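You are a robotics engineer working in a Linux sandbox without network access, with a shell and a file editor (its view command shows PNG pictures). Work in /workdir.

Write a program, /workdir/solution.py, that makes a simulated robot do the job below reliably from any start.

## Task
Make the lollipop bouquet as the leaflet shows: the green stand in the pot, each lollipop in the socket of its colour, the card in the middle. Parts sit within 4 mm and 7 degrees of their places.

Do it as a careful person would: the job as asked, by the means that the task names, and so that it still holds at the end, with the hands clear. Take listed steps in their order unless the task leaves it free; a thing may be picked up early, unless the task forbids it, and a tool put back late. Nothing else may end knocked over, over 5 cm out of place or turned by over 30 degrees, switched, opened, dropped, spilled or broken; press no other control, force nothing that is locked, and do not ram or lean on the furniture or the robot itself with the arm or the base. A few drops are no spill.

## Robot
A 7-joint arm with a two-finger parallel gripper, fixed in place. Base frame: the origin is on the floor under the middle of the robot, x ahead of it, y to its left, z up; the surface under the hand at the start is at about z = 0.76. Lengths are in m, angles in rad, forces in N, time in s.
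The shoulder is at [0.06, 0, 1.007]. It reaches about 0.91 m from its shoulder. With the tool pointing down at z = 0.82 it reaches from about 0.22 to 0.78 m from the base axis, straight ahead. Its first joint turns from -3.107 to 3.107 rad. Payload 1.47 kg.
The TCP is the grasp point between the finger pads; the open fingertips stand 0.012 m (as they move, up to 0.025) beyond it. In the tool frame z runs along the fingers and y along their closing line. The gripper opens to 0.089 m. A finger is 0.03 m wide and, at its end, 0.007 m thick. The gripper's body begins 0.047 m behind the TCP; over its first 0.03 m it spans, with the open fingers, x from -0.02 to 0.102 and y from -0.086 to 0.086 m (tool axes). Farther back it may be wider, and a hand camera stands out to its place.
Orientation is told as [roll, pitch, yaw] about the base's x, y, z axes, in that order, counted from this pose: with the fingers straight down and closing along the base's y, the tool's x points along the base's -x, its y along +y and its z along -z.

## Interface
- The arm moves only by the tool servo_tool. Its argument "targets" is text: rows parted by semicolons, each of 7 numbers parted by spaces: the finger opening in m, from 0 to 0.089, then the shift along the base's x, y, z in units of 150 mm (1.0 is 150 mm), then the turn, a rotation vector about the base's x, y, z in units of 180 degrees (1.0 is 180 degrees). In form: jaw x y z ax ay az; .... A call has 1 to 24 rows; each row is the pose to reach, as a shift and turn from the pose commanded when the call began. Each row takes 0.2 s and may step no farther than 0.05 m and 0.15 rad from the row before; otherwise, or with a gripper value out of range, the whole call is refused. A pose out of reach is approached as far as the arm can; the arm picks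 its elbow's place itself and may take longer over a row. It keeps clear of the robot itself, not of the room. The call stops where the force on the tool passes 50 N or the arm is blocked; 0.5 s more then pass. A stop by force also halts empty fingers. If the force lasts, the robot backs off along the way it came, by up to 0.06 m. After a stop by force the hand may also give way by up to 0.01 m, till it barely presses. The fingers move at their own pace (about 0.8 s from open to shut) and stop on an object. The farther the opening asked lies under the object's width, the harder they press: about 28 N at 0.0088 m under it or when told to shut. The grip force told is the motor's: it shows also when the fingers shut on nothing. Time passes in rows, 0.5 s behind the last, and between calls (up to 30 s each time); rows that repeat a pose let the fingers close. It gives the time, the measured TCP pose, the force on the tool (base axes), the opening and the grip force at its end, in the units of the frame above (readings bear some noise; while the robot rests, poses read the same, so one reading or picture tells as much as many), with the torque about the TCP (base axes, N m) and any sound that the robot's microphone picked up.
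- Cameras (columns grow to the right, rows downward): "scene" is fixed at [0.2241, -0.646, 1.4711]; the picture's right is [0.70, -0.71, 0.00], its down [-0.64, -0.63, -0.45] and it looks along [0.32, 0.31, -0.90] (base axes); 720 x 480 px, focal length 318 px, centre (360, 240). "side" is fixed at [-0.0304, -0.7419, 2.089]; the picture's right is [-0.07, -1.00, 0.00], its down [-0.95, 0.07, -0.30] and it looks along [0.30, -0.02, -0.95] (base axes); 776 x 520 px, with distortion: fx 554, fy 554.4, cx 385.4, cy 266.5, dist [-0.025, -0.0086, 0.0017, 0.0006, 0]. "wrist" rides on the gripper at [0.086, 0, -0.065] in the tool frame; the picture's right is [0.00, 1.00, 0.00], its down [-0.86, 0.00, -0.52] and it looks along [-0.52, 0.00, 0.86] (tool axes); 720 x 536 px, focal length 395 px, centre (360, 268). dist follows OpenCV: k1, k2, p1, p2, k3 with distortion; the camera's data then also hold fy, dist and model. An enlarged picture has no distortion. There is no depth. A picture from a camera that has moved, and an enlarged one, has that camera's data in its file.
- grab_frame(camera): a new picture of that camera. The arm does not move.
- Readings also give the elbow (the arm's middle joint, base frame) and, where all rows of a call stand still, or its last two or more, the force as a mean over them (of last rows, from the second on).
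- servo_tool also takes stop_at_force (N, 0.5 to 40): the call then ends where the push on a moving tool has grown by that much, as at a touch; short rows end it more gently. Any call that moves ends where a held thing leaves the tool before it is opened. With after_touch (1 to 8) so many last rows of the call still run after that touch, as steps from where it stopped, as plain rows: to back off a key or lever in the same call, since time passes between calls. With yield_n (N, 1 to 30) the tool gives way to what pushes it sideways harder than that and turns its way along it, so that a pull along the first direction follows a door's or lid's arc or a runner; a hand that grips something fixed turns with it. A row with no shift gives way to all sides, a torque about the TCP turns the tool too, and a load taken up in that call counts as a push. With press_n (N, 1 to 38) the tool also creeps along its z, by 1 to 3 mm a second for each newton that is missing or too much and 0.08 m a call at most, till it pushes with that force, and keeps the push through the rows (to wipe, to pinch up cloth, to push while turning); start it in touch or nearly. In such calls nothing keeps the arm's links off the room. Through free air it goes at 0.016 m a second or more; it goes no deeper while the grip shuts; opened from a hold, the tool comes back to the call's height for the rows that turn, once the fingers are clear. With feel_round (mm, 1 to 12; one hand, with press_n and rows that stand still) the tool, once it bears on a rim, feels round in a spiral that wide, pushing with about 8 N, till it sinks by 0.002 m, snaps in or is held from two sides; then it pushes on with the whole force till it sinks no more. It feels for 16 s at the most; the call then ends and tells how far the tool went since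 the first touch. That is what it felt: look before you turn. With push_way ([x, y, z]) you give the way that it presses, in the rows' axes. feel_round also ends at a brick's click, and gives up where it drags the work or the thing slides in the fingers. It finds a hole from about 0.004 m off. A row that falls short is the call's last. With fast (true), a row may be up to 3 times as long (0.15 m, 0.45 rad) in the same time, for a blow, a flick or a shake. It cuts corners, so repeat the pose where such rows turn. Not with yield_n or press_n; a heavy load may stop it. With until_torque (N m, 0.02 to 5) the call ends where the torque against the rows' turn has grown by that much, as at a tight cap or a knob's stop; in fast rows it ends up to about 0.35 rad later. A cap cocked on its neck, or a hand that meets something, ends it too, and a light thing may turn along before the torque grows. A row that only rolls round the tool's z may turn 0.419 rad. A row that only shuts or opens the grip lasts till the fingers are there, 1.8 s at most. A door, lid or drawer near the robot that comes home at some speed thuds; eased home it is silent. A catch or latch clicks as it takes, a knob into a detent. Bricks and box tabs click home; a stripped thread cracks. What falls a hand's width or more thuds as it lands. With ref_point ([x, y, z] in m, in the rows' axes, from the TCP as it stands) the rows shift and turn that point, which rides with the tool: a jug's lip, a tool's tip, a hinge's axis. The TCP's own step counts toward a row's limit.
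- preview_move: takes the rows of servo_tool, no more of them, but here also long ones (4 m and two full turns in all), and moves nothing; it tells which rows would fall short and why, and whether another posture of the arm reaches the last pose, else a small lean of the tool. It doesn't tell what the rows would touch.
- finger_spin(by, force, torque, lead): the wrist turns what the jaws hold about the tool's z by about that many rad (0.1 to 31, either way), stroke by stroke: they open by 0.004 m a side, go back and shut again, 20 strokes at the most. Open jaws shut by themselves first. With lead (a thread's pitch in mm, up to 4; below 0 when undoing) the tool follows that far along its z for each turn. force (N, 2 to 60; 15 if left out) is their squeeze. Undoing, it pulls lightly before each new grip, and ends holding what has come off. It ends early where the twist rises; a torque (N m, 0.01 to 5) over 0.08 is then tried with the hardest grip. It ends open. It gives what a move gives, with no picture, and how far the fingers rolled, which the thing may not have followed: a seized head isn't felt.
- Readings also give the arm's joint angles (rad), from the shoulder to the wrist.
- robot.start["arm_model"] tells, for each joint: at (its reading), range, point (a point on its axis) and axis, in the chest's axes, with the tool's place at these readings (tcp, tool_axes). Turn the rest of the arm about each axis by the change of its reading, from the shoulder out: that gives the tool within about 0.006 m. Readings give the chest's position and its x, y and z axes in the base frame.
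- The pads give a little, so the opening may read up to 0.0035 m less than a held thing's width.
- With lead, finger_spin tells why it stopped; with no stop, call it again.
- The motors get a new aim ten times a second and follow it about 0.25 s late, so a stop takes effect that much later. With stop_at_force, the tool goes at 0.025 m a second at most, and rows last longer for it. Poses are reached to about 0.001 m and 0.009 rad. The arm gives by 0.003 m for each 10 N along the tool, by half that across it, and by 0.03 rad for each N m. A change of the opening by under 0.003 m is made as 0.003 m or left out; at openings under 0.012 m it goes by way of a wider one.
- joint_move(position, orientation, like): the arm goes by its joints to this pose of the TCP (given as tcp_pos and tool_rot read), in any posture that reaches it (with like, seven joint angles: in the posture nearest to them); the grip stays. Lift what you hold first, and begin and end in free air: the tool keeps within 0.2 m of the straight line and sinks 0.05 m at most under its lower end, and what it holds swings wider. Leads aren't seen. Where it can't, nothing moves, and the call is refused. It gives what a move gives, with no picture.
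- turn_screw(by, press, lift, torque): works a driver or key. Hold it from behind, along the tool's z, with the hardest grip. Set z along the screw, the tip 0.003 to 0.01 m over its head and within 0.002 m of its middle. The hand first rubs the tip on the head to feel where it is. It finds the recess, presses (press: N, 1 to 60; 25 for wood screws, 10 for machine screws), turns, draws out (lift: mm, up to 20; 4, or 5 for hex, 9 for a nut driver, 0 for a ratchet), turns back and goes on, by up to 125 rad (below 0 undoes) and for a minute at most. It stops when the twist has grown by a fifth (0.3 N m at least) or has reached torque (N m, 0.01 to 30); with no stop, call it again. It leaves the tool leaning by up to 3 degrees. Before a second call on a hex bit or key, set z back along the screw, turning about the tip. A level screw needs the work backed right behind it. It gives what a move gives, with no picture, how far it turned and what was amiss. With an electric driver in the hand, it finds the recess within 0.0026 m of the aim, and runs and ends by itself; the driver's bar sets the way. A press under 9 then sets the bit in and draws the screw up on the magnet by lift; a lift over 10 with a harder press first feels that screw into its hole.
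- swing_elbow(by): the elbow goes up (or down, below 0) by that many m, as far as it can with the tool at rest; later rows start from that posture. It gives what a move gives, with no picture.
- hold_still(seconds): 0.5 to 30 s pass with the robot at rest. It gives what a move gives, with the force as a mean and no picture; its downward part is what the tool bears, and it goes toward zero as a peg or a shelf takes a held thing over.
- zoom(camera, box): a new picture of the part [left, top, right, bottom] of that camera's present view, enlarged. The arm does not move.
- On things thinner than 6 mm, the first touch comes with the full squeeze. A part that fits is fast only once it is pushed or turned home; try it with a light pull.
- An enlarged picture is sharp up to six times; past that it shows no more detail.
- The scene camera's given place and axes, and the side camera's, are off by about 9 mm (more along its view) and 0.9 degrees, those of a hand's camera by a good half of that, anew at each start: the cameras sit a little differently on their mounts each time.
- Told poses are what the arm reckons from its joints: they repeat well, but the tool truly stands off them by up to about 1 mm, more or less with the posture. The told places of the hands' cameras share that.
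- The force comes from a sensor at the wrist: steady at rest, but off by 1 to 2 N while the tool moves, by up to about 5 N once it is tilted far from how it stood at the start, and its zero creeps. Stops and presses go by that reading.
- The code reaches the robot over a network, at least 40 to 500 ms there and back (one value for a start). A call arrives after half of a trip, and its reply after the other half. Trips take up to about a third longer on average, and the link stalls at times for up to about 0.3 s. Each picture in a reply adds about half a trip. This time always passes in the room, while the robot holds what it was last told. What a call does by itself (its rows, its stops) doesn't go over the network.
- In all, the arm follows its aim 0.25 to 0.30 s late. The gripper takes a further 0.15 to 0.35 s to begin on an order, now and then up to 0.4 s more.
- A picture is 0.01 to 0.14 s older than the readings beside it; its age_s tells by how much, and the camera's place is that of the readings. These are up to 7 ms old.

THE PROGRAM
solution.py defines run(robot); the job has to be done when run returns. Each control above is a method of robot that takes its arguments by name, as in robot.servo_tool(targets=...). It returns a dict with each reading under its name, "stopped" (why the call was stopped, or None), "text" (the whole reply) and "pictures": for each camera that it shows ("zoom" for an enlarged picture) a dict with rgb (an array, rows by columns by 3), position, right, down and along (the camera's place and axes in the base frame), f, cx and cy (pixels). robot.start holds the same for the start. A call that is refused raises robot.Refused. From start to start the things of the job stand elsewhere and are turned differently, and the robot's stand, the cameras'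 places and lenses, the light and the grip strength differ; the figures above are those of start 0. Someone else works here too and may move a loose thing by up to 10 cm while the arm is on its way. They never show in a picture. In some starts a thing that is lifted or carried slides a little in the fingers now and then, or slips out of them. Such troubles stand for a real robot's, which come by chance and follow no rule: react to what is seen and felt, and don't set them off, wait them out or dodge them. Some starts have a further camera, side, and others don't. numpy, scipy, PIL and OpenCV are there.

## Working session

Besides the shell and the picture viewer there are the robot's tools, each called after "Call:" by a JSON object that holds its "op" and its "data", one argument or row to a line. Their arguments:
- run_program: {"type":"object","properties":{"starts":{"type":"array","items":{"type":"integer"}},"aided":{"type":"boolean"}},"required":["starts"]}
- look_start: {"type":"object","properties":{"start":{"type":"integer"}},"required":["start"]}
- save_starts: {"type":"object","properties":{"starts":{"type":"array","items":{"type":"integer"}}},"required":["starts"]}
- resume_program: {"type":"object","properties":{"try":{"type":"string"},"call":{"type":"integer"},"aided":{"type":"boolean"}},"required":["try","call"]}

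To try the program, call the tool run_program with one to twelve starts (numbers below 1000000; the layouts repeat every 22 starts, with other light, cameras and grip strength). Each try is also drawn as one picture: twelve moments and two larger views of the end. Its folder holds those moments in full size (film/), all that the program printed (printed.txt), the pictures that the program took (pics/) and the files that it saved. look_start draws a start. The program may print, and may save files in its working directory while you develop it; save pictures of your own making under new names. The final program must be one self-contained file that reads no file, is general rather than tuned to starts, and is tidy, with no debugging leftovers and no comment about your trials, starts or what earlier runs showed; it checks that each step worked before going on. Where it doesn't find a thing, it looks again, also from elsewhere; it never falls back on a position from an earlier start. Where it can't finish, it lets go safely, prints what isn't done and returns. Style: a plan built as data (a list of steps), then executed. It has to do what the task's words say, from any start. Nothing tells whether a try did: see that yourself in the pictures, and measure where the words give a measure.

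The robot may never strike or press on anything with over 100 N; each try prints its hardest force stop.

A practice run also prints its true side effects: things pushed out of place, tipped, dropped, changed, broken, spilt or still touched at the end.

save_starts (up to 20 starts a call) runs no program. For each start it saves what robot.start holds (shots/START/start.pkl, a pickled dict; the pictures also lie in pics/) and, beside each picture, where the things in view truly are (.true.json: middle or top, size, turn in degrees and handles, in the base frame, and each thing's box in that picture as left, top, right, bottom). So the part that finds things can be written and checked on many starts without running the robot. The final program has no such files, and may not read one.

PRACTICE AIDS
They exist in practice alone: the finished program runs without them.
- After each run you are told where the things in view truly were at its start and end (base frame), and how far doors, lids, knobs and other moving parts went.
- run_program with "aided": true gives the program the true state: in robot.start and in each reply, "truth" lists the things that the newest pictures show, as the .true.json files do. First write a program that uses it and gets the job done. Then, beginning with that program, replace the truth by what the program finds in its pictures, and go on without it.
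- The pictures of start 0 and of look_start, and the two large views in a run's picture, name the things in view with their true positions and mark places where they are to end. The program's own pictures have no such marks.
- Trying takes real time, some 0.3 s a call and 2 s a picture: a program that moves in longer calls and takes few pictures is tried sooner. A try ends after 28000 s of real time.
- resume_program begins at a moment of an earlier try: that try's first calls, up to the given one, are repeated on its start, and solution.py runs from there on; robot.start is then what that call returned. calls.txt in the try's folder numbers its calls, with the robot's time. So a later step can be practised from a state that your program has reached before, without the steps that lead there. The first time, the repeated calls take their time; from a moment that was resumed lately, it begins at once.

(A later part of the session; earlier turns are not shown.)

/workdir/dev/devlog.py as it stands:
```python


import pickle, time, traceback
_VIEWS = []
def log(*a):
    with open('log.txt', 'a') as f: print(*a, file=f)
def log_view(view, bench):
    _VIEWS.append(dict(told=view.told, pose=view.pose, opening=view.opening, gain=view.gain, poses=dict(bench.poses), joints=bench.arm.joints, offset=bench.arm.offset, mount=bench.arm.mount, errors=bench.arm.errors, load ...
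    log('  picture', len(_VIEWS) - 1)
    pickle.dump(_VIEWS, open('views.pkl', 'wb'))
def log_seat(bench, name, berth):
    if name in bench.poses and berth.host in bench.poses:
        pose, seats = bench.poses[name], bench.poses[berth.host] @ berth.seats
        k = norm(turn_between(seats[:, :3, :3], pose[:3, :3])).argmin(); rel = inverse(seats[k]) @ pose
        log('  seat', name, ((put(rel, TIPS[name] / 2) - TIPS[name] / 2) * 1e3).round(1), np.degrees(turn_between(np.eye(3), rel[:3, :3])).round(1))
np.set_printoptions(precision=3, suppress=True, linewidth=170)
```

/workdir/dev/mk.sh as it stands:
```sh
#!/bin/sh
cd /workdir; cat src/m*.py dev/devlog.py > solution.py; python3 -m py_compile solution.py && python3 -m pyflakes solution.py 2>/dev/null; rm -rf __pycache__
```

```bash
cd /workdir && sh dev/mk.sh && python3 dev/final.py /tmp/tidy.py && sed -n 1,520p /tmp/tidy.py
```

```text
unused run
unused local insert_card _tries
unused local turn_card _tries
undefined set() 2004 lines
"""Builds the lollipop bouquet: the stand into the pot, each lollipop into its socket, the card into the middle.

The hand camera tours the table, and models of the things are fitted to the edges in its pictures. For each part a
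planner picks a grasp that suits both the taking and the placing. Hand and part are aimed by sight and set down by feel.
PLAN, at the end of the file, lists the steps; each is tried until its check holds. Lengths are in metres.
"""
import copy
import itertools
from collections import defaultdict, namedtuple
from functools import cached_property, lru_cache

import cv2
import numpy as np
from scipy.ndimage import gaussian_filter1d
from scipy.spatial.transform import Rotation


# ---------------------------------------------------------------- geometry

X, Y, Z = np.eye(3)


def norm(v):
    return np.linalg.norm(v, axis=-1)


def unit(v):
    v = np.asarray(v, float)
    return v / np.maximum(norm(v), 1e-12)[..., None]


def spin(vector):
    return Rotation.from_rotvec(vector).as_matrix()


def turn_between(start, end):
    """The rotation vector that takes one rotation matrix to another."""
    return Rotation.from_matrix(end @ np.swapaxes(start, -1, -2)).as_rotvec()


def angle(a, b):
    return np.arccos(np.clip(unit(a) @ unit(b), -1, 1))


def heading(azimuth, elevation=0.0):
    azimuth, elevation = np.broadcast_arrays(azimuth, elevation)
    flat = np.cos(elevation)
    return np.stack([flat * np.cos(azimuth), flat * np.sin(azimuth), np.sin(elevation)], -1)


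def frame(place=(0, 0, 0), axes=np.eye(3)):
    """A pose, or many poses, as 4 x 4 matrices."""
    pose = np.zeros(np.shape(axes)[:-2] + (4, 4))
    pose[..., :3, :3], pose[..., :3, 3], pose[..., 3, 3] = axes, place, 1
    return pose


def upright(place, yaw):
    return frame(place, spin(yaw * Z))


def yaw_of(pose):
    return np.arctan2(pose[1, 0], pose[0, 0])


def along(place, z, x=(0.31, 0.83, 0.46)):
    """A frame with the given z axis and its x axis as near to x as can be."""
    z = unit(z)
    y = unit(np.cross(z, x))
    return frame(place, np.array([np.cross(y, z), y, z]).T)


def shifted(pose, shift):
    pose = np.array(pose)
    pose[..., :3, 3] += shift
    return pose


def between(start, end, step, turn):
    """Poses from start to end on the straight way, at most a step and a turn apart."""
    shift, vector = end[:3, 3] - start[:3, 3], turn_between(start[:3, :3], end[:3, :3])
    shares = span(0, 1, 1 / max(norm(shift) / step, norm(vector) / turn, 1))
    return np.array([frame(start[:3, 3] + share * shift, spin(share * vector) @ start[:3, :3]) for share in shares])


def inverse(pose):
    return np.linalg.inv(pose)


def put(pose, points):
    """Points from the frame (or from each of many frames) into its parent frame."""
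    points = np.asarray(points, float)
    if pose.ndim == 2:
        return points @ pose[:3, :3].T + pose[:3, 3]
    return points @ np.swapaxes(pose[..., :3, :3], -1, -2) + pose[..., None, :3, 3]


def local(pose, points):
    return (points - pose[:3, 3]) @ pose[:3, :3]


def grid(*axes):
    return np.stack(np.meshgrid(*axes, indexing="ij"), -1).reshape(-1, len(axes))


def span(low, high, step):
    return np.linspace(low, high, int(np.ceil((high - low) / step - 1e-9)) + 1)


def climb(rate, low, high, count=2500, rounds=12):
    """Rows of values between low and high that rate well, the best first; found by varying the best ones so far."""
    chance = np.random.default_rng(0)
    rows = chance.uniform(low, high, (count, len(low)))
    for _ in range(rounds):
        best = rows[np.argsort(-rate(rows))[:count // 50]]
        shape = (10, *best.shape)
        noise = chance.normal(size=shape) * 0.25 * 10 ** chance.uniform(-1.5, 0, shape)
        rows = np.vstack([best, *np.clip(best + noise * np.subtract(high, low), low, high)])
    return best


class Solid:
    """A box, a cylinder (about its z) or a ball, given by its pose and half sizes."""

    def __init__(self, kind, pose, half):
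        self.kind, self.pose, self.half = kind, pose, np.array(half, float)

    def at(self, pose):
        return Solid(self.kind, pose @ self.pose, self.half)

    def gap(self, points):
        """Signed distance of the points."""
        p = local(self.pose, points)
        if self.kind == "ball":
            return norm(p) - self.half[0]
        if self.kind == "cylinder":
            over = [np.hypot(p[..., 0], p[..., 1]) - self.half[0], np.abs(p[..., 2]) - self.half[2]]
        else:
            over = [np.abs(p[..., k]) - self.half[k] for k in range(3)]
        outside = np.sqrt(sum(np.maximum(d, 0) ** 2 for d in over))
        return outside + np.minimum(np.maximum.reduce(over), 0)

    def line_gap(self, starts, ends):
        """The least signed distance along each segment."""
        low, high = np.zeros(len(starts)), np.ones(len(starts))
        for _ in range(12):
            middle = (low + high) / 2
            gaps = self.gap(starts + (middle + [[-1e-4], [1e-4]])[..., None] * (ends - starts))
            rising = gaps[1] > gaps[0]
            low, high = np.where(rising, low, middle), np.where(rising, middle, high)
        return gaps.min(0)

    def beads(self, step):
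        """Rows of (x, y, z, radius): small balls that trace the solid's surface."""
        hx, _, hz = self.half
        if self.kind == "ball":
            points, radius = np.zeros((1, 3)), hx
        elif self.kind == "cylinder" and hz > hx:
            points, radius = np.outer(span(hx - hz, hz - hx, step), Z), hx
        elif self.kind == "cylinder":
            rings = grid(span(0, 2 * np.pi, step / hx), [hx - hz, hx / 2, 0])
            points, radius = heading(rings[:, 0]) * rings[:, 1:], hz
        else:
            points, radius = grid(*(span(-h, h, step) for h in self.half)), 0.0
            points = points[(np.abs(points) > self.half - 1e-9).any(1)]
        return np.c_[put(self.pose, points), np.full(len(points), radius)]


def box(xs, ys, zs):
    ends = np.sort(np.array([xs, ys, zs], float))
    return Solid("box", frame(ends.mean(1)), (ends[:, 1] - ends[:, 0]) / 2)


def cylinder(a, b, radius):
    a, b = np.asarray(a, float), np.asarray(b, float)
    return Solid("cylinder", along((a + b) / 2, b - a), [radius, radius, norm(b - a) / 2])


def ball(centre, radius):
    return Solid("ball", frame(centre), [radius] * 3)


def beads_of(solids, step=0.005):
    return np.vstack([solid.beads(step) for solid in solids])


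def clearance(poses, beads, solids, enough=0.05):
    """For each pose, how far the beads that ride on it stay from the solids (enough at most)."""
    poses = np.asarray(poses).reshape(-1, 4, 4)
    least = np.full(len(poses), enough)
    middle = beads[:, :3].mean(0)
    reach = (norm(beads[:, :3] - middle) + beads[:, 3]).max()
    middles, points = put(poses, middle[None])[:, 0], put(poses, beads[:, :3])
    for solid in solids:
        near = solid.gap(middles) - reach < least
        if near.any():
            least[near] = np.minimum(least[near], (solid.gap(points[near]) - beads[:, 3]).min(1))
    return least


def hidden(eye, points, solids, margin):
    """Which points have their line of sight pass within the margin of a solid."""
    starts = points + 0.002 * unit(eye - points)
    middle = points.mean(0)
    spread = norm(points - middle).max()
    result = np.zeros(len(points), bool)
    sight = np.linspace(middle, eye, 24)
    for solid in solids:
        if solid.gap(sight).min() < spread + norm(sight[1] - sight[0]):
            result |= solid.line_gap(starts, eye) < margin
    return result


# ---------------------------------------------------------------- the hand

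CAMERA_AT = np.array([0.086, 0.0, -0.065])
CAMERA_LOOKS = unit([-0.516, 0.0, 0.856])
WIDE_OPEN = 0.0885
NO_LOAD = np.zeros((0, 4))


def fingertip(opening):
    """How far the fingertips stand beyond the TCP; the fingers swing on 55 mm links."""
    return np.sqrt(0.055 ** 2 - (opening / 2 - 0.009) ** 2) - 0.030


def finger_solids(opening):
    y, z = opening / 2, fingertip(opening)
    solids = []
    for side in (1, -1):
        solids += [box((-0.0158, 0.0158), (side * y, side * (y + 0.007)), (z - 0.040, z)),
                   box((-0.009, 0.009), (side * y, side * (y + 0.0135)), (z - 0.040, z - 0.006)),
                   box((-0.016, 0.016), (side * y, side * (y + 0.019)), (z - 0.055, z - 0.038)),
                   box((-0.012, 0.012), (side * y, side * (y + 0.035)), (z - 0.066, z - 0.050)),
                   box((-0.010, 0.010), (side * y, side * (0.061 + 0.64 * y)), (-0.090, z - 0.060))]
    return solids


@lru_cache(None)
def hand_beads(opening):
    """Beads on the fingertips, on the rest of the fingers and on the rest of the hand, in the tool frame."""
    body = [box((-0.021, 0.021), (-0.050, 0.050), (-0.075, -0.047)),
            box((-0.038, 0.038), (-0.050, 0.050), (-0.150, -0.075)),
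            box((-0.053, -0.030), (-0.022, 0.022), (-0.112, -0.066)),
            box((0.066, 0.112), (-0.016, 0.016), (-0.095, -0.047)),
            cylinder((0.03, 0, -0.125), (0.09, 0, -0.08), 0.010),
            cylinder((0, -0.055, -0.165), (0, 0.055, -0.165), 0.012)]
    fingers = finger_solids(opening)
    blades = beads_of(fingers[0:2] + fingers[5:7], 0.0055)
    tip = blades[:, 2] > fingertip(opening) - 0.0061
    return blades[tip], blades[~tip], beads_of(fingers[2:5] + fingers[7:] + body, 0.013)


# ---------------------------------------------------------------- the workplace

# The board's frame lies in the middle of its top, with y away from the robot. The table's frame lies near it.
BOARD_TOP = 0.769
BOARD = box((-0.300, 0.300), (-0.145, 0.145), (-0.030, 0))
TABLE = box((-1.200, 0.430), (-0.195, 0.900), (-0.060, -0.009))
GIFTS = box((-0.387, -0.214), (0.163, 0.520), (-0.009, 0.130))
CLUTTER = box((-1.200, 0.430), (0.300, 0.900), (-0.009, 0.130))
LEAFLET_LEAN = frame((0, 0, -0.009), spin(-0.525 * X))
LEAFLET = box((-0.215, 0.215), (-0.003, 0.100), (0, 0.310)).at(LEAFLET_LEAN)
HOLDER = box((-0.085, 0.085), (-0.052, 0.052), (0, 0.030))
CARD_HOLDER = box((-0.030, 0.030), (-0.025, 0.025), (0, 0.030))


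# ---------------------------------------------------------------- the parts, each in its own frame

POT_RIM, POT_FLOOR = 0.066, 0.050
POT = [box((-0.049, 0.049), (-0.049, 0.049), (0, POT_FLOOR))] + [
    box((0.043, 0.049), (-0.049, 0.049), (POT_FLOOR, POT_RIM)).at(upright((0, 0, 0), k * np.pi / 2)) for k in range(4)]

# A socket's frame lies in its mouth, with z into the hole.
COLOURS = ("red", "yellow", "blue", "orange", "purple")
SOCKETS = {colour: along(0.0328 * heading(azimuth) + 0.0388 * Z, -heading(azimuth, np.radians(74)), heading(azimuth))
           for colour, azimuth in zip(COLOURS, np.radians(np.arange(-90, 270, 72)))}
POST = along(0.064 * Z, -Z, X)
SOCKET_DEPTH, POST_DEPTH = 0.032, 0.0585
PLATE = box((-0.0425, 0.0425), (-0.0425, 0.0425), (0, 0.006))
STAND = [PLATE, cylinder((0, 0, 0), 0.058 * Z, 0.009).at(POST),
         *(cylinder((0, 0, 0), 0.034 * Z, 0.0062).at(socket) for socket in SOCKETS.values())]

# Lollipop and card have their frame in the middle of head and disc, with z along the stick.
HEAD, STICK = 0.015, 0.112
LOLLIPOP = [ball((0, 0, 0), HEAD), cylinder(0.029 * Z, STICK * Z, 0.00225),
            cylinder(0.014 * Z, 0.024 * Z, 0.0038), cylinder(0.023 * Z, 0.029 * Z, 0.006)]
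DISC, CARD_STICK = 0.030, 0.155
CARD = [cylinder(-0.002 * Y, 0.002 * Y, DISC), cylinder(0.028 * Z, CARD_STICK * Z, 0.0029)]


# ---------------------------------------------------------------- the arm

class Kinematics:
    """Forward and inverse kinematics for many postures at once, from the robot's own arm model."""

    def __init__(self, start):
        model = start["arm_model"]
        chest = frame(start["chest position"], np.array(start["chest axes"]).T)
        self.zero = np.array(model["at"])
        self.points = put(chest, model["point"])
        self.axes = unit(np.array(model["axis"]) @ chest[:3, :3].T)
        self.tool = chest @ along(model["tcp"], model["tool_axes"][2], model["tool_axes"][0])
        self.cross = np.array([np.cross(axis, np.eye(3)).T for axis in self.axes])
        self.shoulder = self.points[0]
        low, high = np.array(model["range"]).T
        self.low, self.high = low + 0.12, high - 0.12
        self.low[[1, 3, 5]], self.high[[1, 3, 5]] = (-0.8, 0.6, -1.2), (1.6, 2.68, 2.6)
        elbow, wrist, flange = self.points[[3, 4, 6]]
        bend = wrist + self.axes[4] * ((elbow - wrist) @ self.axes[4])
        knee = flange + self.axes[6] * ((wrist - flange) @ self.axes[6])
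        self.limbs = [(3, np.c_[np.linspace(bend, wrist, 9)[:-1], np.full(8, 0.065)]),
                      (4, np.c_[wrist + np.outer([-0.04, 0, 0.04], self.axes[5]), np.full(3, 0.055)]),
                      (5, np.c_[np.linspace(knee, flange, 5), np.full(5, 0.048)])]

    def links(self, joints):
        """How each link has moved from the model's posture: (n, 7, 4, 4)."""
        change = (np.reshape(joints, (-1, 7)) - self.zero)[..., None, None]
        axes = np.eye(3) + np.sin(change) * self.cross + (1 - np.cos(change)) * (self.cross @ self.cross)
        moves = np.zeros(axes.shape[:2] + (4, 4))
        moves[..., :3, :3], moves[..., 3, 3] = axes, 1
        moves[..., :3, 3] = self.points - (axes @ self.points[..., None])[..., 0]
        for k in range(1, 7):
            moves[:, k] = moves[:, k - 1] @ moves[:, k]
        return moves

    def forward(self, joints):
        return self.links(joints)[:, 6] @ self.tool

    def drift(self, joints, errors):
        """How the hand stands off its told pose if the joints' readings have these errors."""
        true, told = self.forward([joints + errors, joints])
        return true @ inverse(told)

    def rates(self, moves):
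        """The tool's shift and (scaled) turn for each joint: (n, 7, 6)."""
        tools = (moves[:, 6] @ self.tool)[:, None, :3, 3]
        axes = (moves[..., :3, :3] @ self.axes[..., None])[..., 0]
        points = (moves[..., :3, :3] @ self.points[..., None])[..., 0] + moves[..., :3, 3]
        return np.concatenate([np.cross(axes, tools - points), 0.25 * axes], -1)

    def solve(self, poses, joints, swivel=None):
        """Joint angles from the given ones on that reach the poses, and their merit (below zero: none).

        With a swivel, the spare freedom is used to bring the third joint near it and the fifth near zero."""
        poses = np.asarray(poses).reshape(-1, 4, 4)
        joints = np.array(np.broadcast_to(joints, (len(poses), 7)))
        settle = 0 if swivel is None else 18
        for count in range(settle + 13):
            moves = self.links(joints)
            tools, rates = moves[:, 6] @ self.tool, self.rates(moves)
            miss = np.c_[poses[:, :3, 3] - tools[:, :3, 3],
                         0.25 * turn_between(tools[:, :3, :3], poses[:, :3, :3])]
            normal = np.swapaxes(rates, 1, 2) @ rates + 2e-5 * np.eye(6)
            if count == settle + 12 or (count >= settle and np.abs(miss).max() < 2e-5):
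                break
            wish = np.zeros_like(joints)
            if count < settle:
                wish[:, 2], wish[:, 4] = 0.9 * (swivel - joints[:, 2]), -0.5 * joints[:, 4]
            rest = miss - (wish[:, None] @ rates)[:, 0]
            step = wish + (rates @ np.linalg.solve(normal, rest[..., None]))[..., 0]
            joints += step / np.maximum(1, np.abs(step).max(1, keepdims=True) / 0.5)
            joints[:, 3] = np.clip(joints[:, 3], 0.5, 3.1)
        if swivel is not None:
            joints[:, 6] = (joints[:, 6] + np.pi) % (2 * np.pi) - np.pi
        room = np.minimum(joints - self.low, self.high - joints).min(-1)
        ease = 12 * (np.sqrt(np.linalg.eigvalsh(normal)[:, 0]) - 0.012)
        apart = 5 * (norm(poses[:, :2, 3] - self.shoulder[:2]) - 0.25)
        return joints, np.where(norm(miss) < 3e-4, np.min([room, ease, apart], 0), -1.0)

    def postures(self, poses):
        """An elbow-up posture for each pose, and its merit (below zero where there is none)."""
        poses = np.asarray(poses).reshape(-1, 4, 4)
        best, merit = np.zeros((len(poses), 7)), np.full(len(poses), -1.0)
        wrists = put(poses, [[0, 0, -0.25]])[:, 0] - self.shoulder
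        for swivel in (0.0, 0.8, -0.8):
            todo = np.flatnonzero((merit < 0.2) & (norm(wrists) < 0.73))
            if not len(todo):
                break
            seeds = np.tile([0, 0.3, swivel, 1.5, 0, 1.2, 0], (len(todo), 1))
            seeds[:, 0] = np.arctan2(wrists[todo, 1], wrists[todo, 0]) - 0.7 * swivel
            seeds[:, 6] = -turn_between(self.forward(seeds)[:, :3, :3], poses[todo, :3, :3])[:, 2]
            joints, value = self.solve(poses[todo], seeds, swivel)
            value *= 0.7 if swivel else 1
            better = value > merit[todo]
            best[todo[better]], merit[todo[better]] = joints[better], value[better]
        return best, merit

    def clearance(self, joints, solids):
        moves = self.links(joints)
        return np.min([clearance(moves[:, link], beads, solids) for link, beads in self.limbs], 0)


# ---------------------------------------------------------------- pictures

NOMINAL_MOUNT = along(CAMERA_AT, CAMERA_LOOKS, Y)

# Hue and its leeway in degrees, least and most saturation and least brightness, with the board balanced to plain grey.
Tint = namedtuple("Tint", "hue leeway least most darkest", defaults=[2.0, 0.11])
TINTS = {"red": Tint(1, 10, 0.45), "orange": Tint(26, 9, 0.57), "yellow": Tint(48, 10, 0.48),
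         "green": Tint(132, 26, 0.20), "blue": Tint(214.5, 6, 0.47), "purple": Tint(270, 17, 0.33),
         "pink": Tint(329, 21, 0.13, 0.56), "wood": Tint(34, 12, 0.25, 0.60), "white": Tint(0, 200, -1, 0.2, 0.69)}


class View:
    """A picture and the camera that took it."""

    def __init__(self, picture, offset=0.0, opening=None, joints=None):
        axes = np.array([picture[name] for name in ("right", "down", "along")]).T
        self.told = frame(np.array(picture["position"]) - offset, Rotation.from_matrix(axes).as_matrix())
        self.correct(np.eye(4), np.eye(4))
        self.rgb = picture["rgb"]
        self.gain = np.ones(3, np.float32)
        self.focal = picture["f"]
        self.centre = np.array([picture["cx"], picture["cy"]]) - 0.5
        self.size = np.array(self.rgb.shape[1::-1])
        self.opening, self.joints, self.load = opening, joints, NO_LOAD
        self.tints = {}

    def correct(self, drift, mount):
        """Takes in how the hand stands off its told pose, and the camera off its told place in the hand."""
        self.pose, self.tool = drift @ self.told @ mount, drift @ self.told @ inverse(NOMINAL_MOUNT)

    def in_hand(self):
        """The same view, told in the tool's frame."""
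        view = copy.copy(self)
        view.pose, view.tool = inverse(self.tool) @ self.pose, np.eye(4)
        return view

    @property
    def eye(self):
        return self.pose[:3, 3]

    @cached_property
    def smooth(self):
        return cv2.GaussianBlur(self.rgb.astype(np.float32), (0, 0), 0.8)

    @cached_property
    def whiteness(self):
        return (self.smooth * self.gain).min(-1)

    def tint(self, name):
        """How well each pixel has this tint, from 0 to 1."""
        if name not in self.tints:
            hue, saturation, value = cv2.split(cv2.cvtColor(self.smooth * self.gain / 255, cv2.COLOR_RGB2HSV))
            middle, leeway, least, most, darkest = TINTS[name]
            glare = ramp(self.smooth.max(-1), 232, 252) * (leeway < 15)
            off = np.abs((hue - middle + 180) % 360 - 180) - 5 * glare
            saturation += 0.1 * glare
            self.tints[name] = np.float32(ramp(leeway - off, -1.5, 1.5) * ramp(value - darkest, -0.03, 0.03)
                                          * ramp(np.minimum(saturation - least, most - saturation), -0.04, 0.04))
        return self.tints[name]

    def outside(self, solids):
        """1 where none of the boxes round these solids stands in the picture, else 0."""
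        mask = np.ones(self.rgb.shape[:2], np.uint8)
        for solid in solids:
            seen = local(self.pose, Solid("box", solid.pose, solid.half).beads(0.08)[:, :3])
            pixels = self.pixels(seen[seen[:, 2] > 0.01])
            if len(pixels):
                cv2.fillConvexPoly(mask, cv2.convexHull(pixels.round().astype(np.int32)), 0)
        return mask

    def without(self, solids):
        """The same view, blind where these solids stand."""
        view = copy.copy(self)
        view.smooth, view.unblocked = self.smooth, self.unblocked * cv2.erode(self.outside(solids), np.ones((9, 9)))
        return view

    @cached_property
    def unblocked(self):
        """1 where neither the fingers nor their load stand in the picture, else 0."""
        mask = self.outside([solid.at(self.tool) for solid in finger_solids(self.opening)] if self.opening else [])
        centres = put(self.tool, self.load[:, :3])
        for pixel, radius in zip(self.project(centres), (self.load[:, 3] + 0.007) * self.scale(centres)):
            if radius < 500:
                cv2.circle(mask, pixel.round().astype(int).tolist(), int(radius), 0, -1)
        return cv2.erode(mask, np.ones((7, 7))).astype(np.float32)

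    def pixels(self, seen):
        """Where points of the camera's own frame lie in the picture."""
        return seen[..., :2] / np.maximum(seen[..., 2:], 1e-3) * self.focal + self.centre

    def project(self, points):
        return self.pixels(local(self.pose, points))

    def scale(self, points):
        """Pixels for each metre at these points."""
        return self.focal / np.maximum(local(self.pose, points)[..., 2], 1e-3)

    def contains(self, pixels):
        return ((pixels > 3) & (pixels < self.size - 4)).all(-1)

    def shows(self, pixels):
        return self.contains(pixels) & (sample(self.unblocked, pixels) > 0.5)


def sample(image, pixels):
    """The image's values at these pixels, interpolated."""
    flat = np.asarray(pixels, np.float32).reshape(-1, 2)
    count = len(flat)
    flat = np.pad(flat, ((0, 256 - count % 256), (0, 0))).reshape(-1, 256, 2)
    values = cv2.remap(image, np.clip(flat, -9, 9000), None, cv2.INTER_LINEAR, borderMode=cv2.BORDER_REPLICATE)
    return values.reshape(-1, *image.shape[2:])[:count].reshape(np.shape(pixels)[:-1] + image.shape[2:])


def ramp(value, low, high):
    return np.clip((value - low) / (high - low), 0, 1)


def mean_over(views, points, value):
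    """The mean of value(view) at each point over the views that show it, and how many views do."""
    total = count = 0
    for view in views:
        shown = view.shows(view.project(points))
        total, count = total + value(view) * shown, count + shown
    return total / np.maximum(count, 1), count


def tint_at(views, tint, points):
```

Call:
{"op": "run_program", "data": {
  "starts": [98,95,70,77,72,68,97,74]
}}

```text
start 98: the program ran to its end; ended at 520 s after 292 calls; force stops 0; side effects: none; picture: runs/027_start98/film.png
truly, at the start (base frame, m): pink flower pot middle [0.34, -0.641, 0.802], turned -35.0 degrees; green stand middle [0.35, -0.442, 0.801], turned -47.0 degrees; red lollipop middle [0.617, -0.421, 0.778], turned 145.0 degrees; yellow lollipop middle [0.311, -0.514, 0.781], turned -7.0 degrees; blue lollipop middle [0.515, -0.283, 0.778], turned -99.0 degrees; orange lollipop middle [0.416, -0.333, 0.775], turned 21.0 degrees; purple lollipop middle [0.436, -0.577, 0.778], turned -140.0 degrees; round greeting card middle [0.273, -0.741, 0.867], turned -135.0 degrees; grey work board middle [0.4, -0.527, 0.764], turned -135.0 degrees; card holder middle [0.272, -0.739, 0.784], turned -135.0 degrees
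truly, at the end (base frame, m): pink flower pot middle [0.34, -0.641, 0.802], turned -35.0 degrees; green stand middle [0.34, -0.642, 0.851], turned -125.0 degrees; red lollipop middle [0.305, -0.617, 0.888], turned 64.0 degrees; yellow lollipop middle [0.307, -0.668, 0.888], turned -56.0 degrees; blue lollipop middle [0.354, -0.683, 0.888], turned 45.0 degrees; orange lollipop middle [0.383, -0.641, 0.888], turned -44.0 degrees; purple lollipop middle [0.353, -0.601, 0.888], turned -27.0 degrees; round greeting card middle [0.34, -0.642, 0.917], turned -125.0 degrees; card holder middle [0.272, -0.739, 0.784], turned -135.0 degrees; grey work board middle [0.4, -0.527, 0.764], turned -135.0 degrees; leaflet middle [0.587, -0.726, 0.893], turned -135.0 degrees
truly, parts that move: upper blank right front tab turns from 90 (shut) to 0 (open) degrees: -0 at the start, -0 to -0 on the way, -0 at the end
The bouquet is done.

start 95: the program ran to its end; ended at 501 s after 254 calls; force stops 0; side effects: none; picture: runs/027_start95/film.png
truly, at the start (base frame, m): pink flower pot middle [0.239, -0.686, 0.802], turned 87.0 degrees; green stand middle [0.112, -0.574, 0.801], turned 11.0 degrees; red lollipop middle [0.264, -0.564, 0.778], turned 116.0 degrees; yellow lollipop middle [0.309, -0.347, 0.773], turned 89.0 degrees; blue lollipop middle [0.538, -0.499, 0.775], turned -129.0 degrees; orange lollipop middle [0.33, -0.456, 0.778], turned -176.0 degrees; purple lollipop middle [0.306, -0.279, 0.764], turned -79.0 degrees; round greeting card middle [0.167, -0.776, 0.867], turned -135.0 degrees; lollipop holder middle [0.428, -0.428, 0.784], turned -135.0 degrees
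truly, at the end (base frame, m): pink flower pot middle [0.239, -0.686, 0.802], turned 87.0 degrees; green stand middle [0.239, -0.686, 0.851], turned -93.0 degrees; red lollipop middle [0.196, -0.684, 0.888], turned 78.0 degrees; yellow lollipop middle [0.224, -0.727, 0.888], turned 159.0 degrees; blue lollipop middle [0.273, -0.714, 0.888], turned -9.0 degrees; orange lollipop middle [0.275, -0.663, 0.888], turned -109.0 degrees; purple lollipop middle [0.228, -0.645, 0.888], turned -47.0 degrees; round greeting card middle [0.239, -0.687, 0.917], turned -93.0 degrees; card holder middle [0.167, -0.773, 0.784], turned -135.0 degrees; leaflet middle [0.449, -0.788, 0.893], turned -135.0 degrees; grey work board middle [0.294, -0.562, 0.764], turned -135.0 degrees
The bouquet is done.

start 70: the program ran to its end; ended at 447 s after 242 calls; force stops 0; side effects: none; picture: runs/027_start70/film.png
truly, at the start (base frame, m): pink flower pot middle [0.417, -0.488, 0.802], turned -68.0 degrees; green stand middle [0.245, -0.683, 0.801], turned 101.0 degrees; red lollipop middle [0.691, -0.213, 0.769], turned -173.0 degrees; yellow lollipop middle [0.597, -0.277, 0.777], turned -61.0 degrees; blue lollipop middle [0.382, -0.591, 0.778], turned -126.0 degrees; orange lollipop middle [0.519, -0.288, 0.773], turned -172.0 degrees; purple lollipop middle [0.518, -0.544, 0.778], turned 163.0 degrees; round greeting card middle [0.344, -0.741, 0.867], turned -135.0 degrees; grey work board middle [0.47, -0.527, 0.764], turned -135.0 degrees; lollipop holder middle [0.605, -0.392, 0.784], turned -135.0 degrees
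truly, at the end (base frame, m): pink flower pot middle [0.417, -0.488, 0.802], turned -68.0 degrees; green stand middle [0.417, -0.488, 0.851], turned -158.0 degrees; red lollipop middle [0.401, -0.448, 0.888], turned 167.0 degrees; yellow lollipop middle [0.375, -0.492, 0.888], turned 118.0 degrees; blue lollipop middle [0.407, -0.53, 0.888], turned -15.0 degrees; orange lollipop middle [0.454, -0.511, 0.888], turned -26.0 degrees; purple lollipop middle [0.45, -0.46, 0.888], turned -60.0 degrees; round greeting card middle [0.418, -0.488, 0.917], turned -158.0 degrees; grey work board middle [0.47, -0.527, 0.764], turned -135.0 degrees; lollipop holder middle [0.605, -0.392, 0.784], turned -135.0 degrees
The bouquet is done.

start 77: the program ran to its end; ended at 529 s after 305 calls; force stops 0; side effects: none; picture: runs/027_start77/film.png
truly, at the start (base frame, m): pink flower pot middle [0.368, -0.486, 0.802], turned 133.0 degrees; green stand middle [0.219, -0.65, 0.801], turned -118.0 degrees; red lollipop middle [0.62, -0.413, 0.795], turned -95.0 degrees; yellow lollipop middle [0.51, -0.454, 0.778], turned -100.0 degrees; blue lollipop middle [0.426, -0.405, 0.778], turned 78.0 degrees; orange lollipop middle [0.273, -0.535, 0.778], turned -162.0 degrees; purple lollipop middle [0.501, -0.235, 0.773], turned -95.0 degrees; round greeting card middle [0.308, -0.706, 0.867], turned -135.0 degrees; lollipop holder middle [0.569, -0.357, 0.784], turned -135.0 degrees
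truly, at the end (base frame, m): pink flower pot middle [0.369, -0.486, 0.802], turned 133.0 degrees; green stand middle [0.369, -0.486, 0.851], turned -137.0 degrees; red lollipop middle [0.34, -0.454, 0.888], turned -89.0 degrees; yellow lollipop middle [0.33, -0.504, 0.888], turned 67.0 degrees; blue lollipop middle [0.375, -0.529, 0.888], turned 127.0 degrees; orange lollipop middle [0.412, -0.494, 0.888], turned -6.0 degrees; purple lollipop middle [0.39, -0.448, 0.888], turned -60.0 degrees; round greeting card middle [0.369, -0.486, 0.917], turned -137.0 degrees; grey work board middle [0.435, -0.491, 0.764], turned -135.0 degrees; lollipop holder middle [0.569, -0.357, 0.784], turned -135.0 degrees; card holder middle [0.308, -0.703, 0.784], turned -135.0 degrees
The bouquet is done.

start 72: the program ran to its end; ended at 572 s after 344 calls; force stops 0; side effects: none; picture: runs/027_start72/film.png
truly, at the start (base frame, m): pink flower pot middle [0.425, -0.485, 0.802], turned 132.0 degrees; green stand middle [0.214, -0.607, 0.801], turned -8.0 degrees; red lollipop middle [0.328, -0.382, 0.773], turned 57.0 degrees; yellow lollipop middle [0.75, -0.311, 0.769], turned 39.0 degrees; blue lollipop middle [0.497, -0.317, 0.778], turned 128.0 degrees; orange lollipop middle [0.352, -0.547, 0.778], turned -157.0 degrees; purple lollipop middle [0.296, -0.498, 0.778], turned 4.0 degrees; round greeting card middle [0.291, -0.724, 0.867], turned -133.0 degrees
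truly, at the end (base frame, m): pink flower pot middle [0.425, -0.485, 0.802], turned 132.0 degrees; green stand middle [0.426, -0.485, 0.851], turned -138.0 degrees; red lollipop middle [0.397, -0.453, 0.888], turned -56.0 degrees; yellow lollipop middle [0.386, -0.503, 0.888], turned 124.0 degrees; blue lollipop middle [0.43, -0.528, 0.888], turned 156.0 degrees; orange lollipop middle [0.468, -0.494, 0.888], turned 13.0 degrees; purple lollipop middle [0.447, -0.448, 0.888], turned -31.0 degrees; round greeting card middle [0.426, -0.485, 0.917], turned -138.0 degrees; grey work board middle [0.41, -0.505, 0.764], turned -133.0 degrees; lollipop holder middle [0.54, -0.366, 0.784], turned -133.0 degrees; leaflet middle [0.583, -0.714, 0.893], turned -134.0 degrees
truly, parts that move: upper blank right front tab turns from 90 (shut) to 0 (open) degrees: -0 at the start, -0 to -0 on the way, -0 at the end; lower blank right front tab turns from 90 (shut) to 0 (open) degrees: -0 at the start, -0 to -0 on the way, -0 at the end
The bouquet is done.

start 68: the program ran to its end; ended at 492 s after 294 calls; force stops 0; side effects: none; picture: runs/027_start68/film.png
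truly, at the start (base frame, m): pink flower pot middle [0.354, -0.529, 0.802], turned -32.0 degrees; green stand middle [0.203, -0.564, 0.801], turned -173.0 degrees; red lollipop middle [0.678, -0.328, 0.769], turned -134.0 degrees; yellow lollipop middle [0.376, -0.373, 0.778], turned -66.0 degrees; blue lollipop middle [0.47, -0.546, 0.778], turned -59.0 degrees; orange lollipop middle [0.643, -0.41, 0.778], turned 103.0 degrees; purple lollipop middle [0.48, -0.318, 0.778], turned -78.0 degrees; round greeting card middle [0.273, -0.741, 0.867], turned -135.0 degrees; card holder middle [0.272, -0.739, 0.784], turned -135.0 degrees; grey work board middle [0.4, -0.527, 0.764], turned -135.0 degrees
truly, at the end (base frame, m): pink flower pot middle [0.354, -0.529, 0.802], turned -32.0 degrees; green stand middle [0.355, -0.529, 0.851], turned -122.0 degrees; red lollipop middle [0.318, -0.506, 0.888], turned 148.0 degrees; yellow lollipop middle [0.322, -0.557, 0.888], turned 90.0 degrees; blue lollipop middle [0.371, -0.569, 0.888], turned -33.0 degrees; orange lollipop middle [0.397, -0.525, 0.888], turned -13.0 degrees; purple lollipop middle [0.365, -0.487, 0.888], turned -70.0 degrees; round greeting card middle [0.356, -0.529, 0.917], turned -122.0 degrees; grey work board middle [0.4, -0.527, 0.764], turned -135.0 degrees; lollipop holder middle [0.534, -0.392, 0.784], turned -135.0 degrees; card holder middle [0.273, -0.738, 0.784], turned -135.0 degrees
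truly, parts that move: upper blank right front tab turns from 90 (shut) to 0 (open) degrees: -0 at the start, -0 to -0 on the way, -0 at the end; lower blank right front tab turns from 90 (shut) to 0 (open) degrees: -0 at the start, -0 to -0 on the way, -0 at the end
The bouquet is done.

start 97: the program ran to its end; ended at 1008 s after 549 calls; force stops 0; side effects: none; picture: runs/027_start97/film.png
truly, at the start (base frame, m): pink flower pot middle [0.496, 0.197, 0.802], turned 146.0 degrees; green stand middle [0.656, 0.112, 0.801], turned -33.0 degrees; red lollipop middle [0.395, 0.121, 0.774], turned 70.0 degrees; yellow lollipop middle [0.378, 0.222, 0.789], turned -132.0 degrees; blue lollipop middle [0.526, 0.431, 0.794], turned 15.0 degrees; orange lollipop middle [0.331, 0.237, 0.778], turned 52.0 degrees; purple lollipop middle [0.338, 0.499, 0.769], turned -28.0 degrees; round greeting card middle [0.741, 0.061, 0.867], turned -45.0 degrees; lollipop holder middle [0.392, 0.322, 0.784], turned -45.0 degrees
truly, at the end (base frame, m): pink flower pot middle [0.494, 0.202, 0.802], turned 142.0 degrees; green stand middle [0.494, 0.202, 0.851], turned -38.0 degrees; red lollipop middle [0.468, 0.168, 0.888], turned 29.0 degrees; yellow lollipop middle [0.518, 0.166, 0.888], turned -76.0 degrees; blue lollipop middle [0.536, 0.214, 0.888], turned -10.0 degrees; orange lollipop middle [0.495, 0.245, 0.888], turned 44.0 degrees; purple lollipop middle [0.454, 0.217, 0.888], turned 133.0 degrees; round greeting card middle [0.494, 0.202, 0.917], turned -38.0 degrees; grey work board middle [0.527, 0.188, 0.764], turned -45.0 degrees; lollipop holder middle [0.392, 0.322, 0.784], turned -45.0 degrees; leaflet middle [0.753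, 0.343, 0.893], turned -45.0 degrees
truly, parts that move: upper blank right front tab turns from 90 (shut) to 0 (open) degrees: -0 at the start, -0 to -0 on the way, -0 at the end; lower blank right front tab turns from 90 (shut) to 0 (open) degrees: -0 at the start, -0 to -0 on the way, -0 at the end
Trouble with the orange lollipop in its socket: a move was stopped.
Trouble while looking around: the robot refuses the move.
Trouble with the green stand in the pot: the blue lollipop cannot be brought to its place as it is held.
Trouble with the red lollipop in its socket: the red lollipop is not where it was.
The bouquet is done.

start 74: the program ran to its end; ended at 536 s after 307 calls; force stops 0; side effects: none; picture: runs/027_start74/film.png
truly, at the start (base frame, m): pink flower pot middle [0.4, -0.503, 0.802], turned -68.0 degrees; green stand middle [0.202, -0.583, 0.801], turned -6.0 degrees; red lollipop middle [0.661, -0.328, 0.774], turned 4.0 degrees; yellow lollipop middle [0.62, -0.273, 0.769], turned -148.0 degrees; blue lollipop middle [0.353, -0.599, 0.778], turned -137.0 degrees; orange lollipop middle [0.325, -0.366, 0.777], turned -111.0 degrees; purple lollipop middle [0.595, -0.413, 0.778], turned -26.0 degrees; round greeting card middle [0.237, -0.706, 0.867], turned -135.0 degrees; lollipop holder middle [0.499, -0.357, 0.784], turned -135.0 degrees
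truly, at the end (base frame, m): pink flower pot middle [0.4, -0.504, 0.802], turned -68.0 degrees; green stand middle [0.4, -0.504, 0.851], turned -158.0 degrees; red lollipop middle [0.383, -0.464, 0.888], turned 0.0 degrees; yellow lollipop middle [0.357, -0.507, 0.888], turned -75.0 degrees; blue lollipop middle [0.389, -0.545, 0.888], turned -3.0 degrees; orange lollipop middle [0.436, -0.526, 0.888], turned 83.0 degrees; purple lollipop middle [0.433, -0.476, 0.888], turned -60.0 degrees; round greeting card middle [0.4, -0.503, 0.917], turned -158.0 degrees; grey work board middle [0.364, -0.491, 0.764], turned -135.0 degrees; lollipop holder middle [0.499, -0.357, 0.784], turned -135.0 degrees; leaflet middle [0.535, -0.694, 0.893], turned -135.0 degrees
truly, parts that move: upper blank right front tab turns from 90 (shut) to 0 (open) degrees: -0 at the start, -0 to -0 on the way, -0 at the end; lower blank right front tab turns from 90 (shut) to 0 (open) degrees: -0 at the start, -0 to -0 on the way, -0 at the end
The bouquet is done.
```

```bash
cd /workdir && python3 dev/sum.py '027*' | cut -c1-260 | head -120; grep -n "" runs/027_start97/printed.txt | cut -c1-220 | sed -n 1,260p
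```

```text
027_start68  | stand>pot h1 1.0/3.95 ok | red>stand h0 1.0/3.87 ok | yellow>stand h0 0.98/3.65 ok | purple>stand h0 1.0/3.85 ok | blue>board h1 0.97/2.45 refit:blue,0.58,77 ok | orange>board h0 0.55/3.23 ok | blue>stand h0 0.96/3.85 ok | orange>stand h0 1.0/3.
027_start70  | stand>pot h1 1.0/3.74 ok | red>stand h0 1.0/3.9 ok | yellow>stand h0 0.93/3.59 ok | blue>stand h0 1.0/3.87 ok | orange>stand h0 1.0/3.69 ok | purple>stand h0 0.33/3.06 route-8 route-9 refused ok | card>stand h1 1.0/3.07 ok | turn -35.6
027_start72  | blue>board h0 0.31/0.63 ok | orange>board h1 0.27/2.01 ok | stand>pot h1 1.0/3.8 ok | blue>stand h0 0.95/3.64 refit:stand,0.0,1 ok | orange>stand h0 0.97/3.66 ok | purple>stand h0 0.74/2.97 ok | red>board h0 1.0/3.67 ok | yellow>board h0 0.75/0.
027_start74  | stand>pot h1 1.0/3.76 ok | blue>stand h0 0.82/3.6 ok | purple>stand h0 0.44/2.58 ok | red>board h0 0.44/3.27 ok | yellow>stand h1 0.59/1.07 ok | orange>board h0 1.0/3.39 ok | red>stand h0 0.67/3.46 ok | orange>stand h0 0.81/3.08 ok | card>stand 
027_start77  | blue>board h1 0.35/1.96 turned3.6 ok moved:blue,4.7 | stand>pot h1 1.0/3.95 ok | red>stand h0 0.14/3.07 ok | blue>stand h0 0.83/3.26 ok | orange>stand h0 1.0/3.45 ok | purple>stand h0 1.0/3.03 ok | yellow>board h0 0.69/0.99 route-10 route-11 ok 
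027_start95  | stand>pot h1 1.0/3.65 ok | red>stand h0 1.0/3.75 ok | yellow>stand h0 1.0/3.15 refit:stand,0.0,1 ok | blue>stand h0 0.15/2.78 refit:stand,0.84,5 SHORT31.6 SHORT32.1 SHORT31.4 refit:stand,0.0,1 ok | orange>stand h0 1.0/3.41 ok | purple>stand h0 1
027_start97  | blue>board h1 0.66/0.73 refit:blue,0.71,29 ok moved:blue,7.7 | stand>pot h1 1.0/3.87 ok | red>stand h0 0.55/3.26 SHORT8.2 ok moved:red,4.8 | blue>stand h0 1.0/3.54 moved:blue,4.9 ok | yellow>board h0 0.35/0.06 ok moved:yellow,6.8 | orange>board 
027_start98  | yellow>board h0 0.12/2.51 ok | stand>pot h1 1.0/3.69 ok | yellow>stand h0 1.0/3.58 ok | blue>stand h0 1.0/3.55 ok | orange>stand h0 0.37/2.35 ok | purple>stand h0 1.0/3.89 ok | red>board h0 0.69/1.31 turned4.4 ok | red>stand h0 0.95/3.79 ok | ca
1:Trouble with the orange lollipop in its socket: a move was stopped.
2:Trouble while looking around: the robot refuses the move.
3:Trouble with the green stand in the pot: the blue lollipop cannot be brought to its place as it is held.
4:Trouble with the red lollipop in its socket: the red lollipop is not where it was.
5:The bouquet is done.
```

View /workdir/runs/027_start97/film.png

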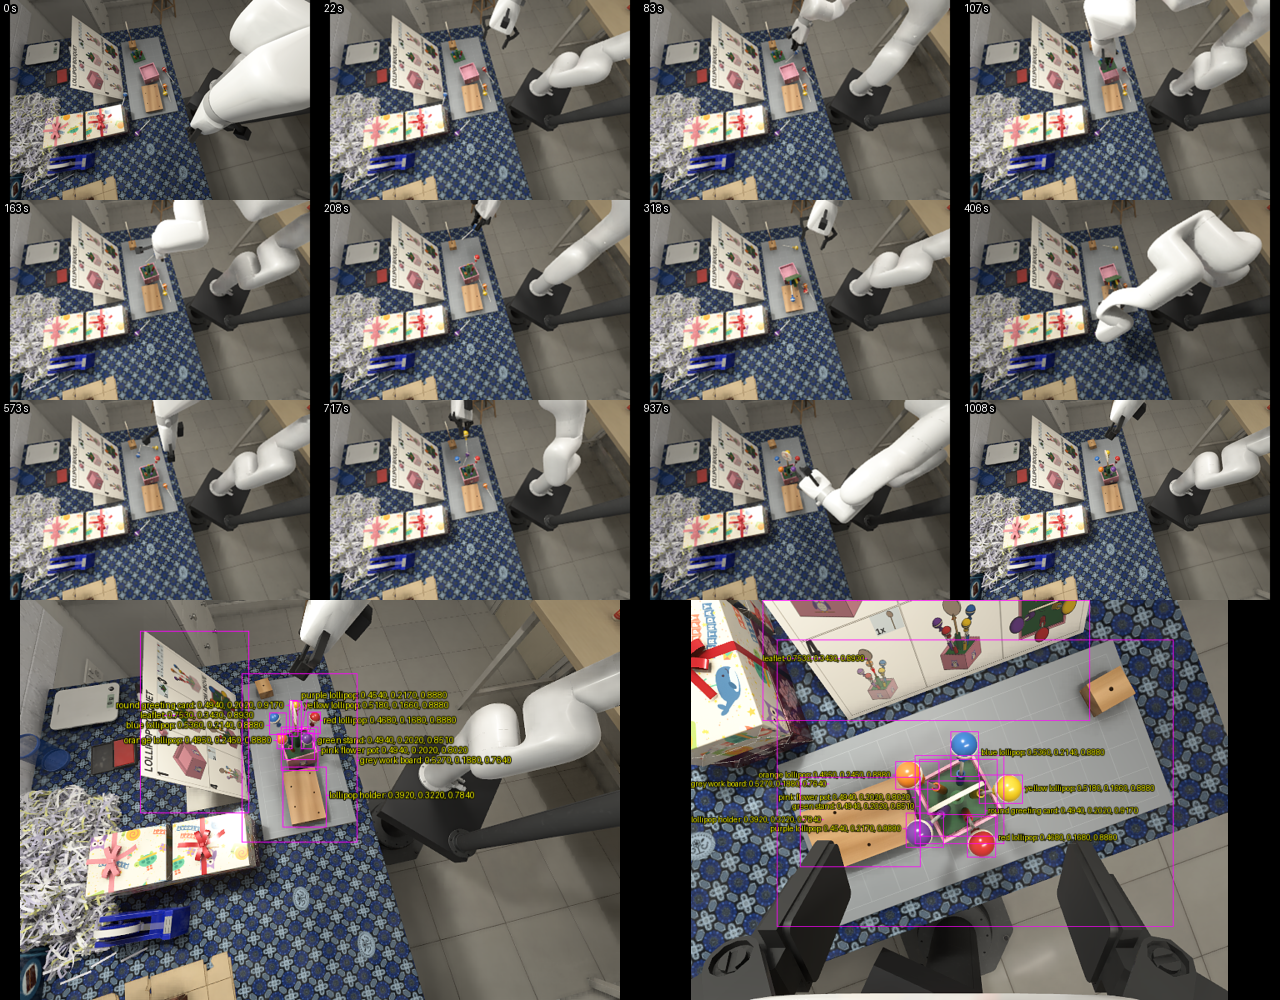

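```bash
cd /workdir && python3 dev/sum.py '027_start97' | fold -w 250; ls runs/027_start97 runs/027_start97/film; cat dev/devlog.py
```

```text
027_start97  | blue>board h1 0.66/0.73 refit:blue,0.71,29 ok moved:blue,7.7 | stand>pot h1 1.0/3.87 ok | red>stand h0 0.55/3.26 SHORT8.2 ok moved:red,4.8 | blue>stand h0 1.0/3.54 moved:blue,4.9 ok | yellow>board h0 0.35/0.06 ok moved:yellow,6.8 | ora
nge>board h0 0.51/0.58 !a move was stopped refused refused refused !a move was stopped !the robot refuses the move | blue>board h0 0.1/2.87 turned5.2 !the blue lollipop cannot be brought to its place as it is held !the blue lollipop cannot be brought
 to its place as it is held !the blue lollipop cannot be brought to its place as it is held held0.49 ok | stand>pot h1 1.0/3.69 refit:pot,0.56,76 refit:pot,0.58,93 SHORT12.9 ok | red>stand h0 1.0/3.73 refit:red,0.3,78 !the red lollipop is not where i
t was | blue>stand h0 0.93/3.62 ok | purple>board h0 0.97/1.37 route-20 ok | yellow>stand h0 0.9/3.63 ok | orange>board h0 0.61/0.56 ok | purple>stand h0 0.78/3.24 ok | orange>stand h0 1.0/3.53 ok | card>stand h1 1.0/3.14 ok | turn -44.2
runs/027_start97:
calls.txt
film
film.png
log.txt
pics
printed.txt
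solution.py
views.pkl

runs/027_start97/film:
00_0s.png
01_22s.png
02_83s.png
03_107s.png
04_163s.png
05_208s.png
06_318s.png
07_406s.png
08_573s.png
09_717s.png
10_937s.png
11_1008s.png


import pickle, time, traceback
_VIEWS = []
def log(*a):
    with open('log.txt', 'a') as f: print(*a, file=f)
def log_view(view, bench):
    _VIEWS.append(dict(told=view.told, pose=view.pose, opening=view.opening, gain=view.gain, poses=dict(bench.poses), joints=bench.arm.joints, offset=bench.arm.offset, mount=bench.arm.mount, errors=bench.arm.errors, load=bench.arm.load))
    log('  picture', len(_VIEWS) - 1)
    pickle.dump(_VIEWS, open('views.pkl', 'wb'))
def log_seat(bench, name, berth):
    if name in bench.poses and berth.host in bench.poses:
        pose, seats = bench.poses[name], bench.poses[berth.host] @ berth.seats
        k = norm(turn_between(seats[:, :3, :3], pose[:3, :3])).argmin(); rel = inverse(seats[k]) @ pose
        log('  seat', name, ((put(rel, TIPS[name] / 2) - TIPS[name] / 2) * 1e3).round(1), np.degrees(turn_between(np.eye(3), rel[:3, :3])).round(1))
np.set_printoptions(precision=3, suppress=True, linewidth=170)
```

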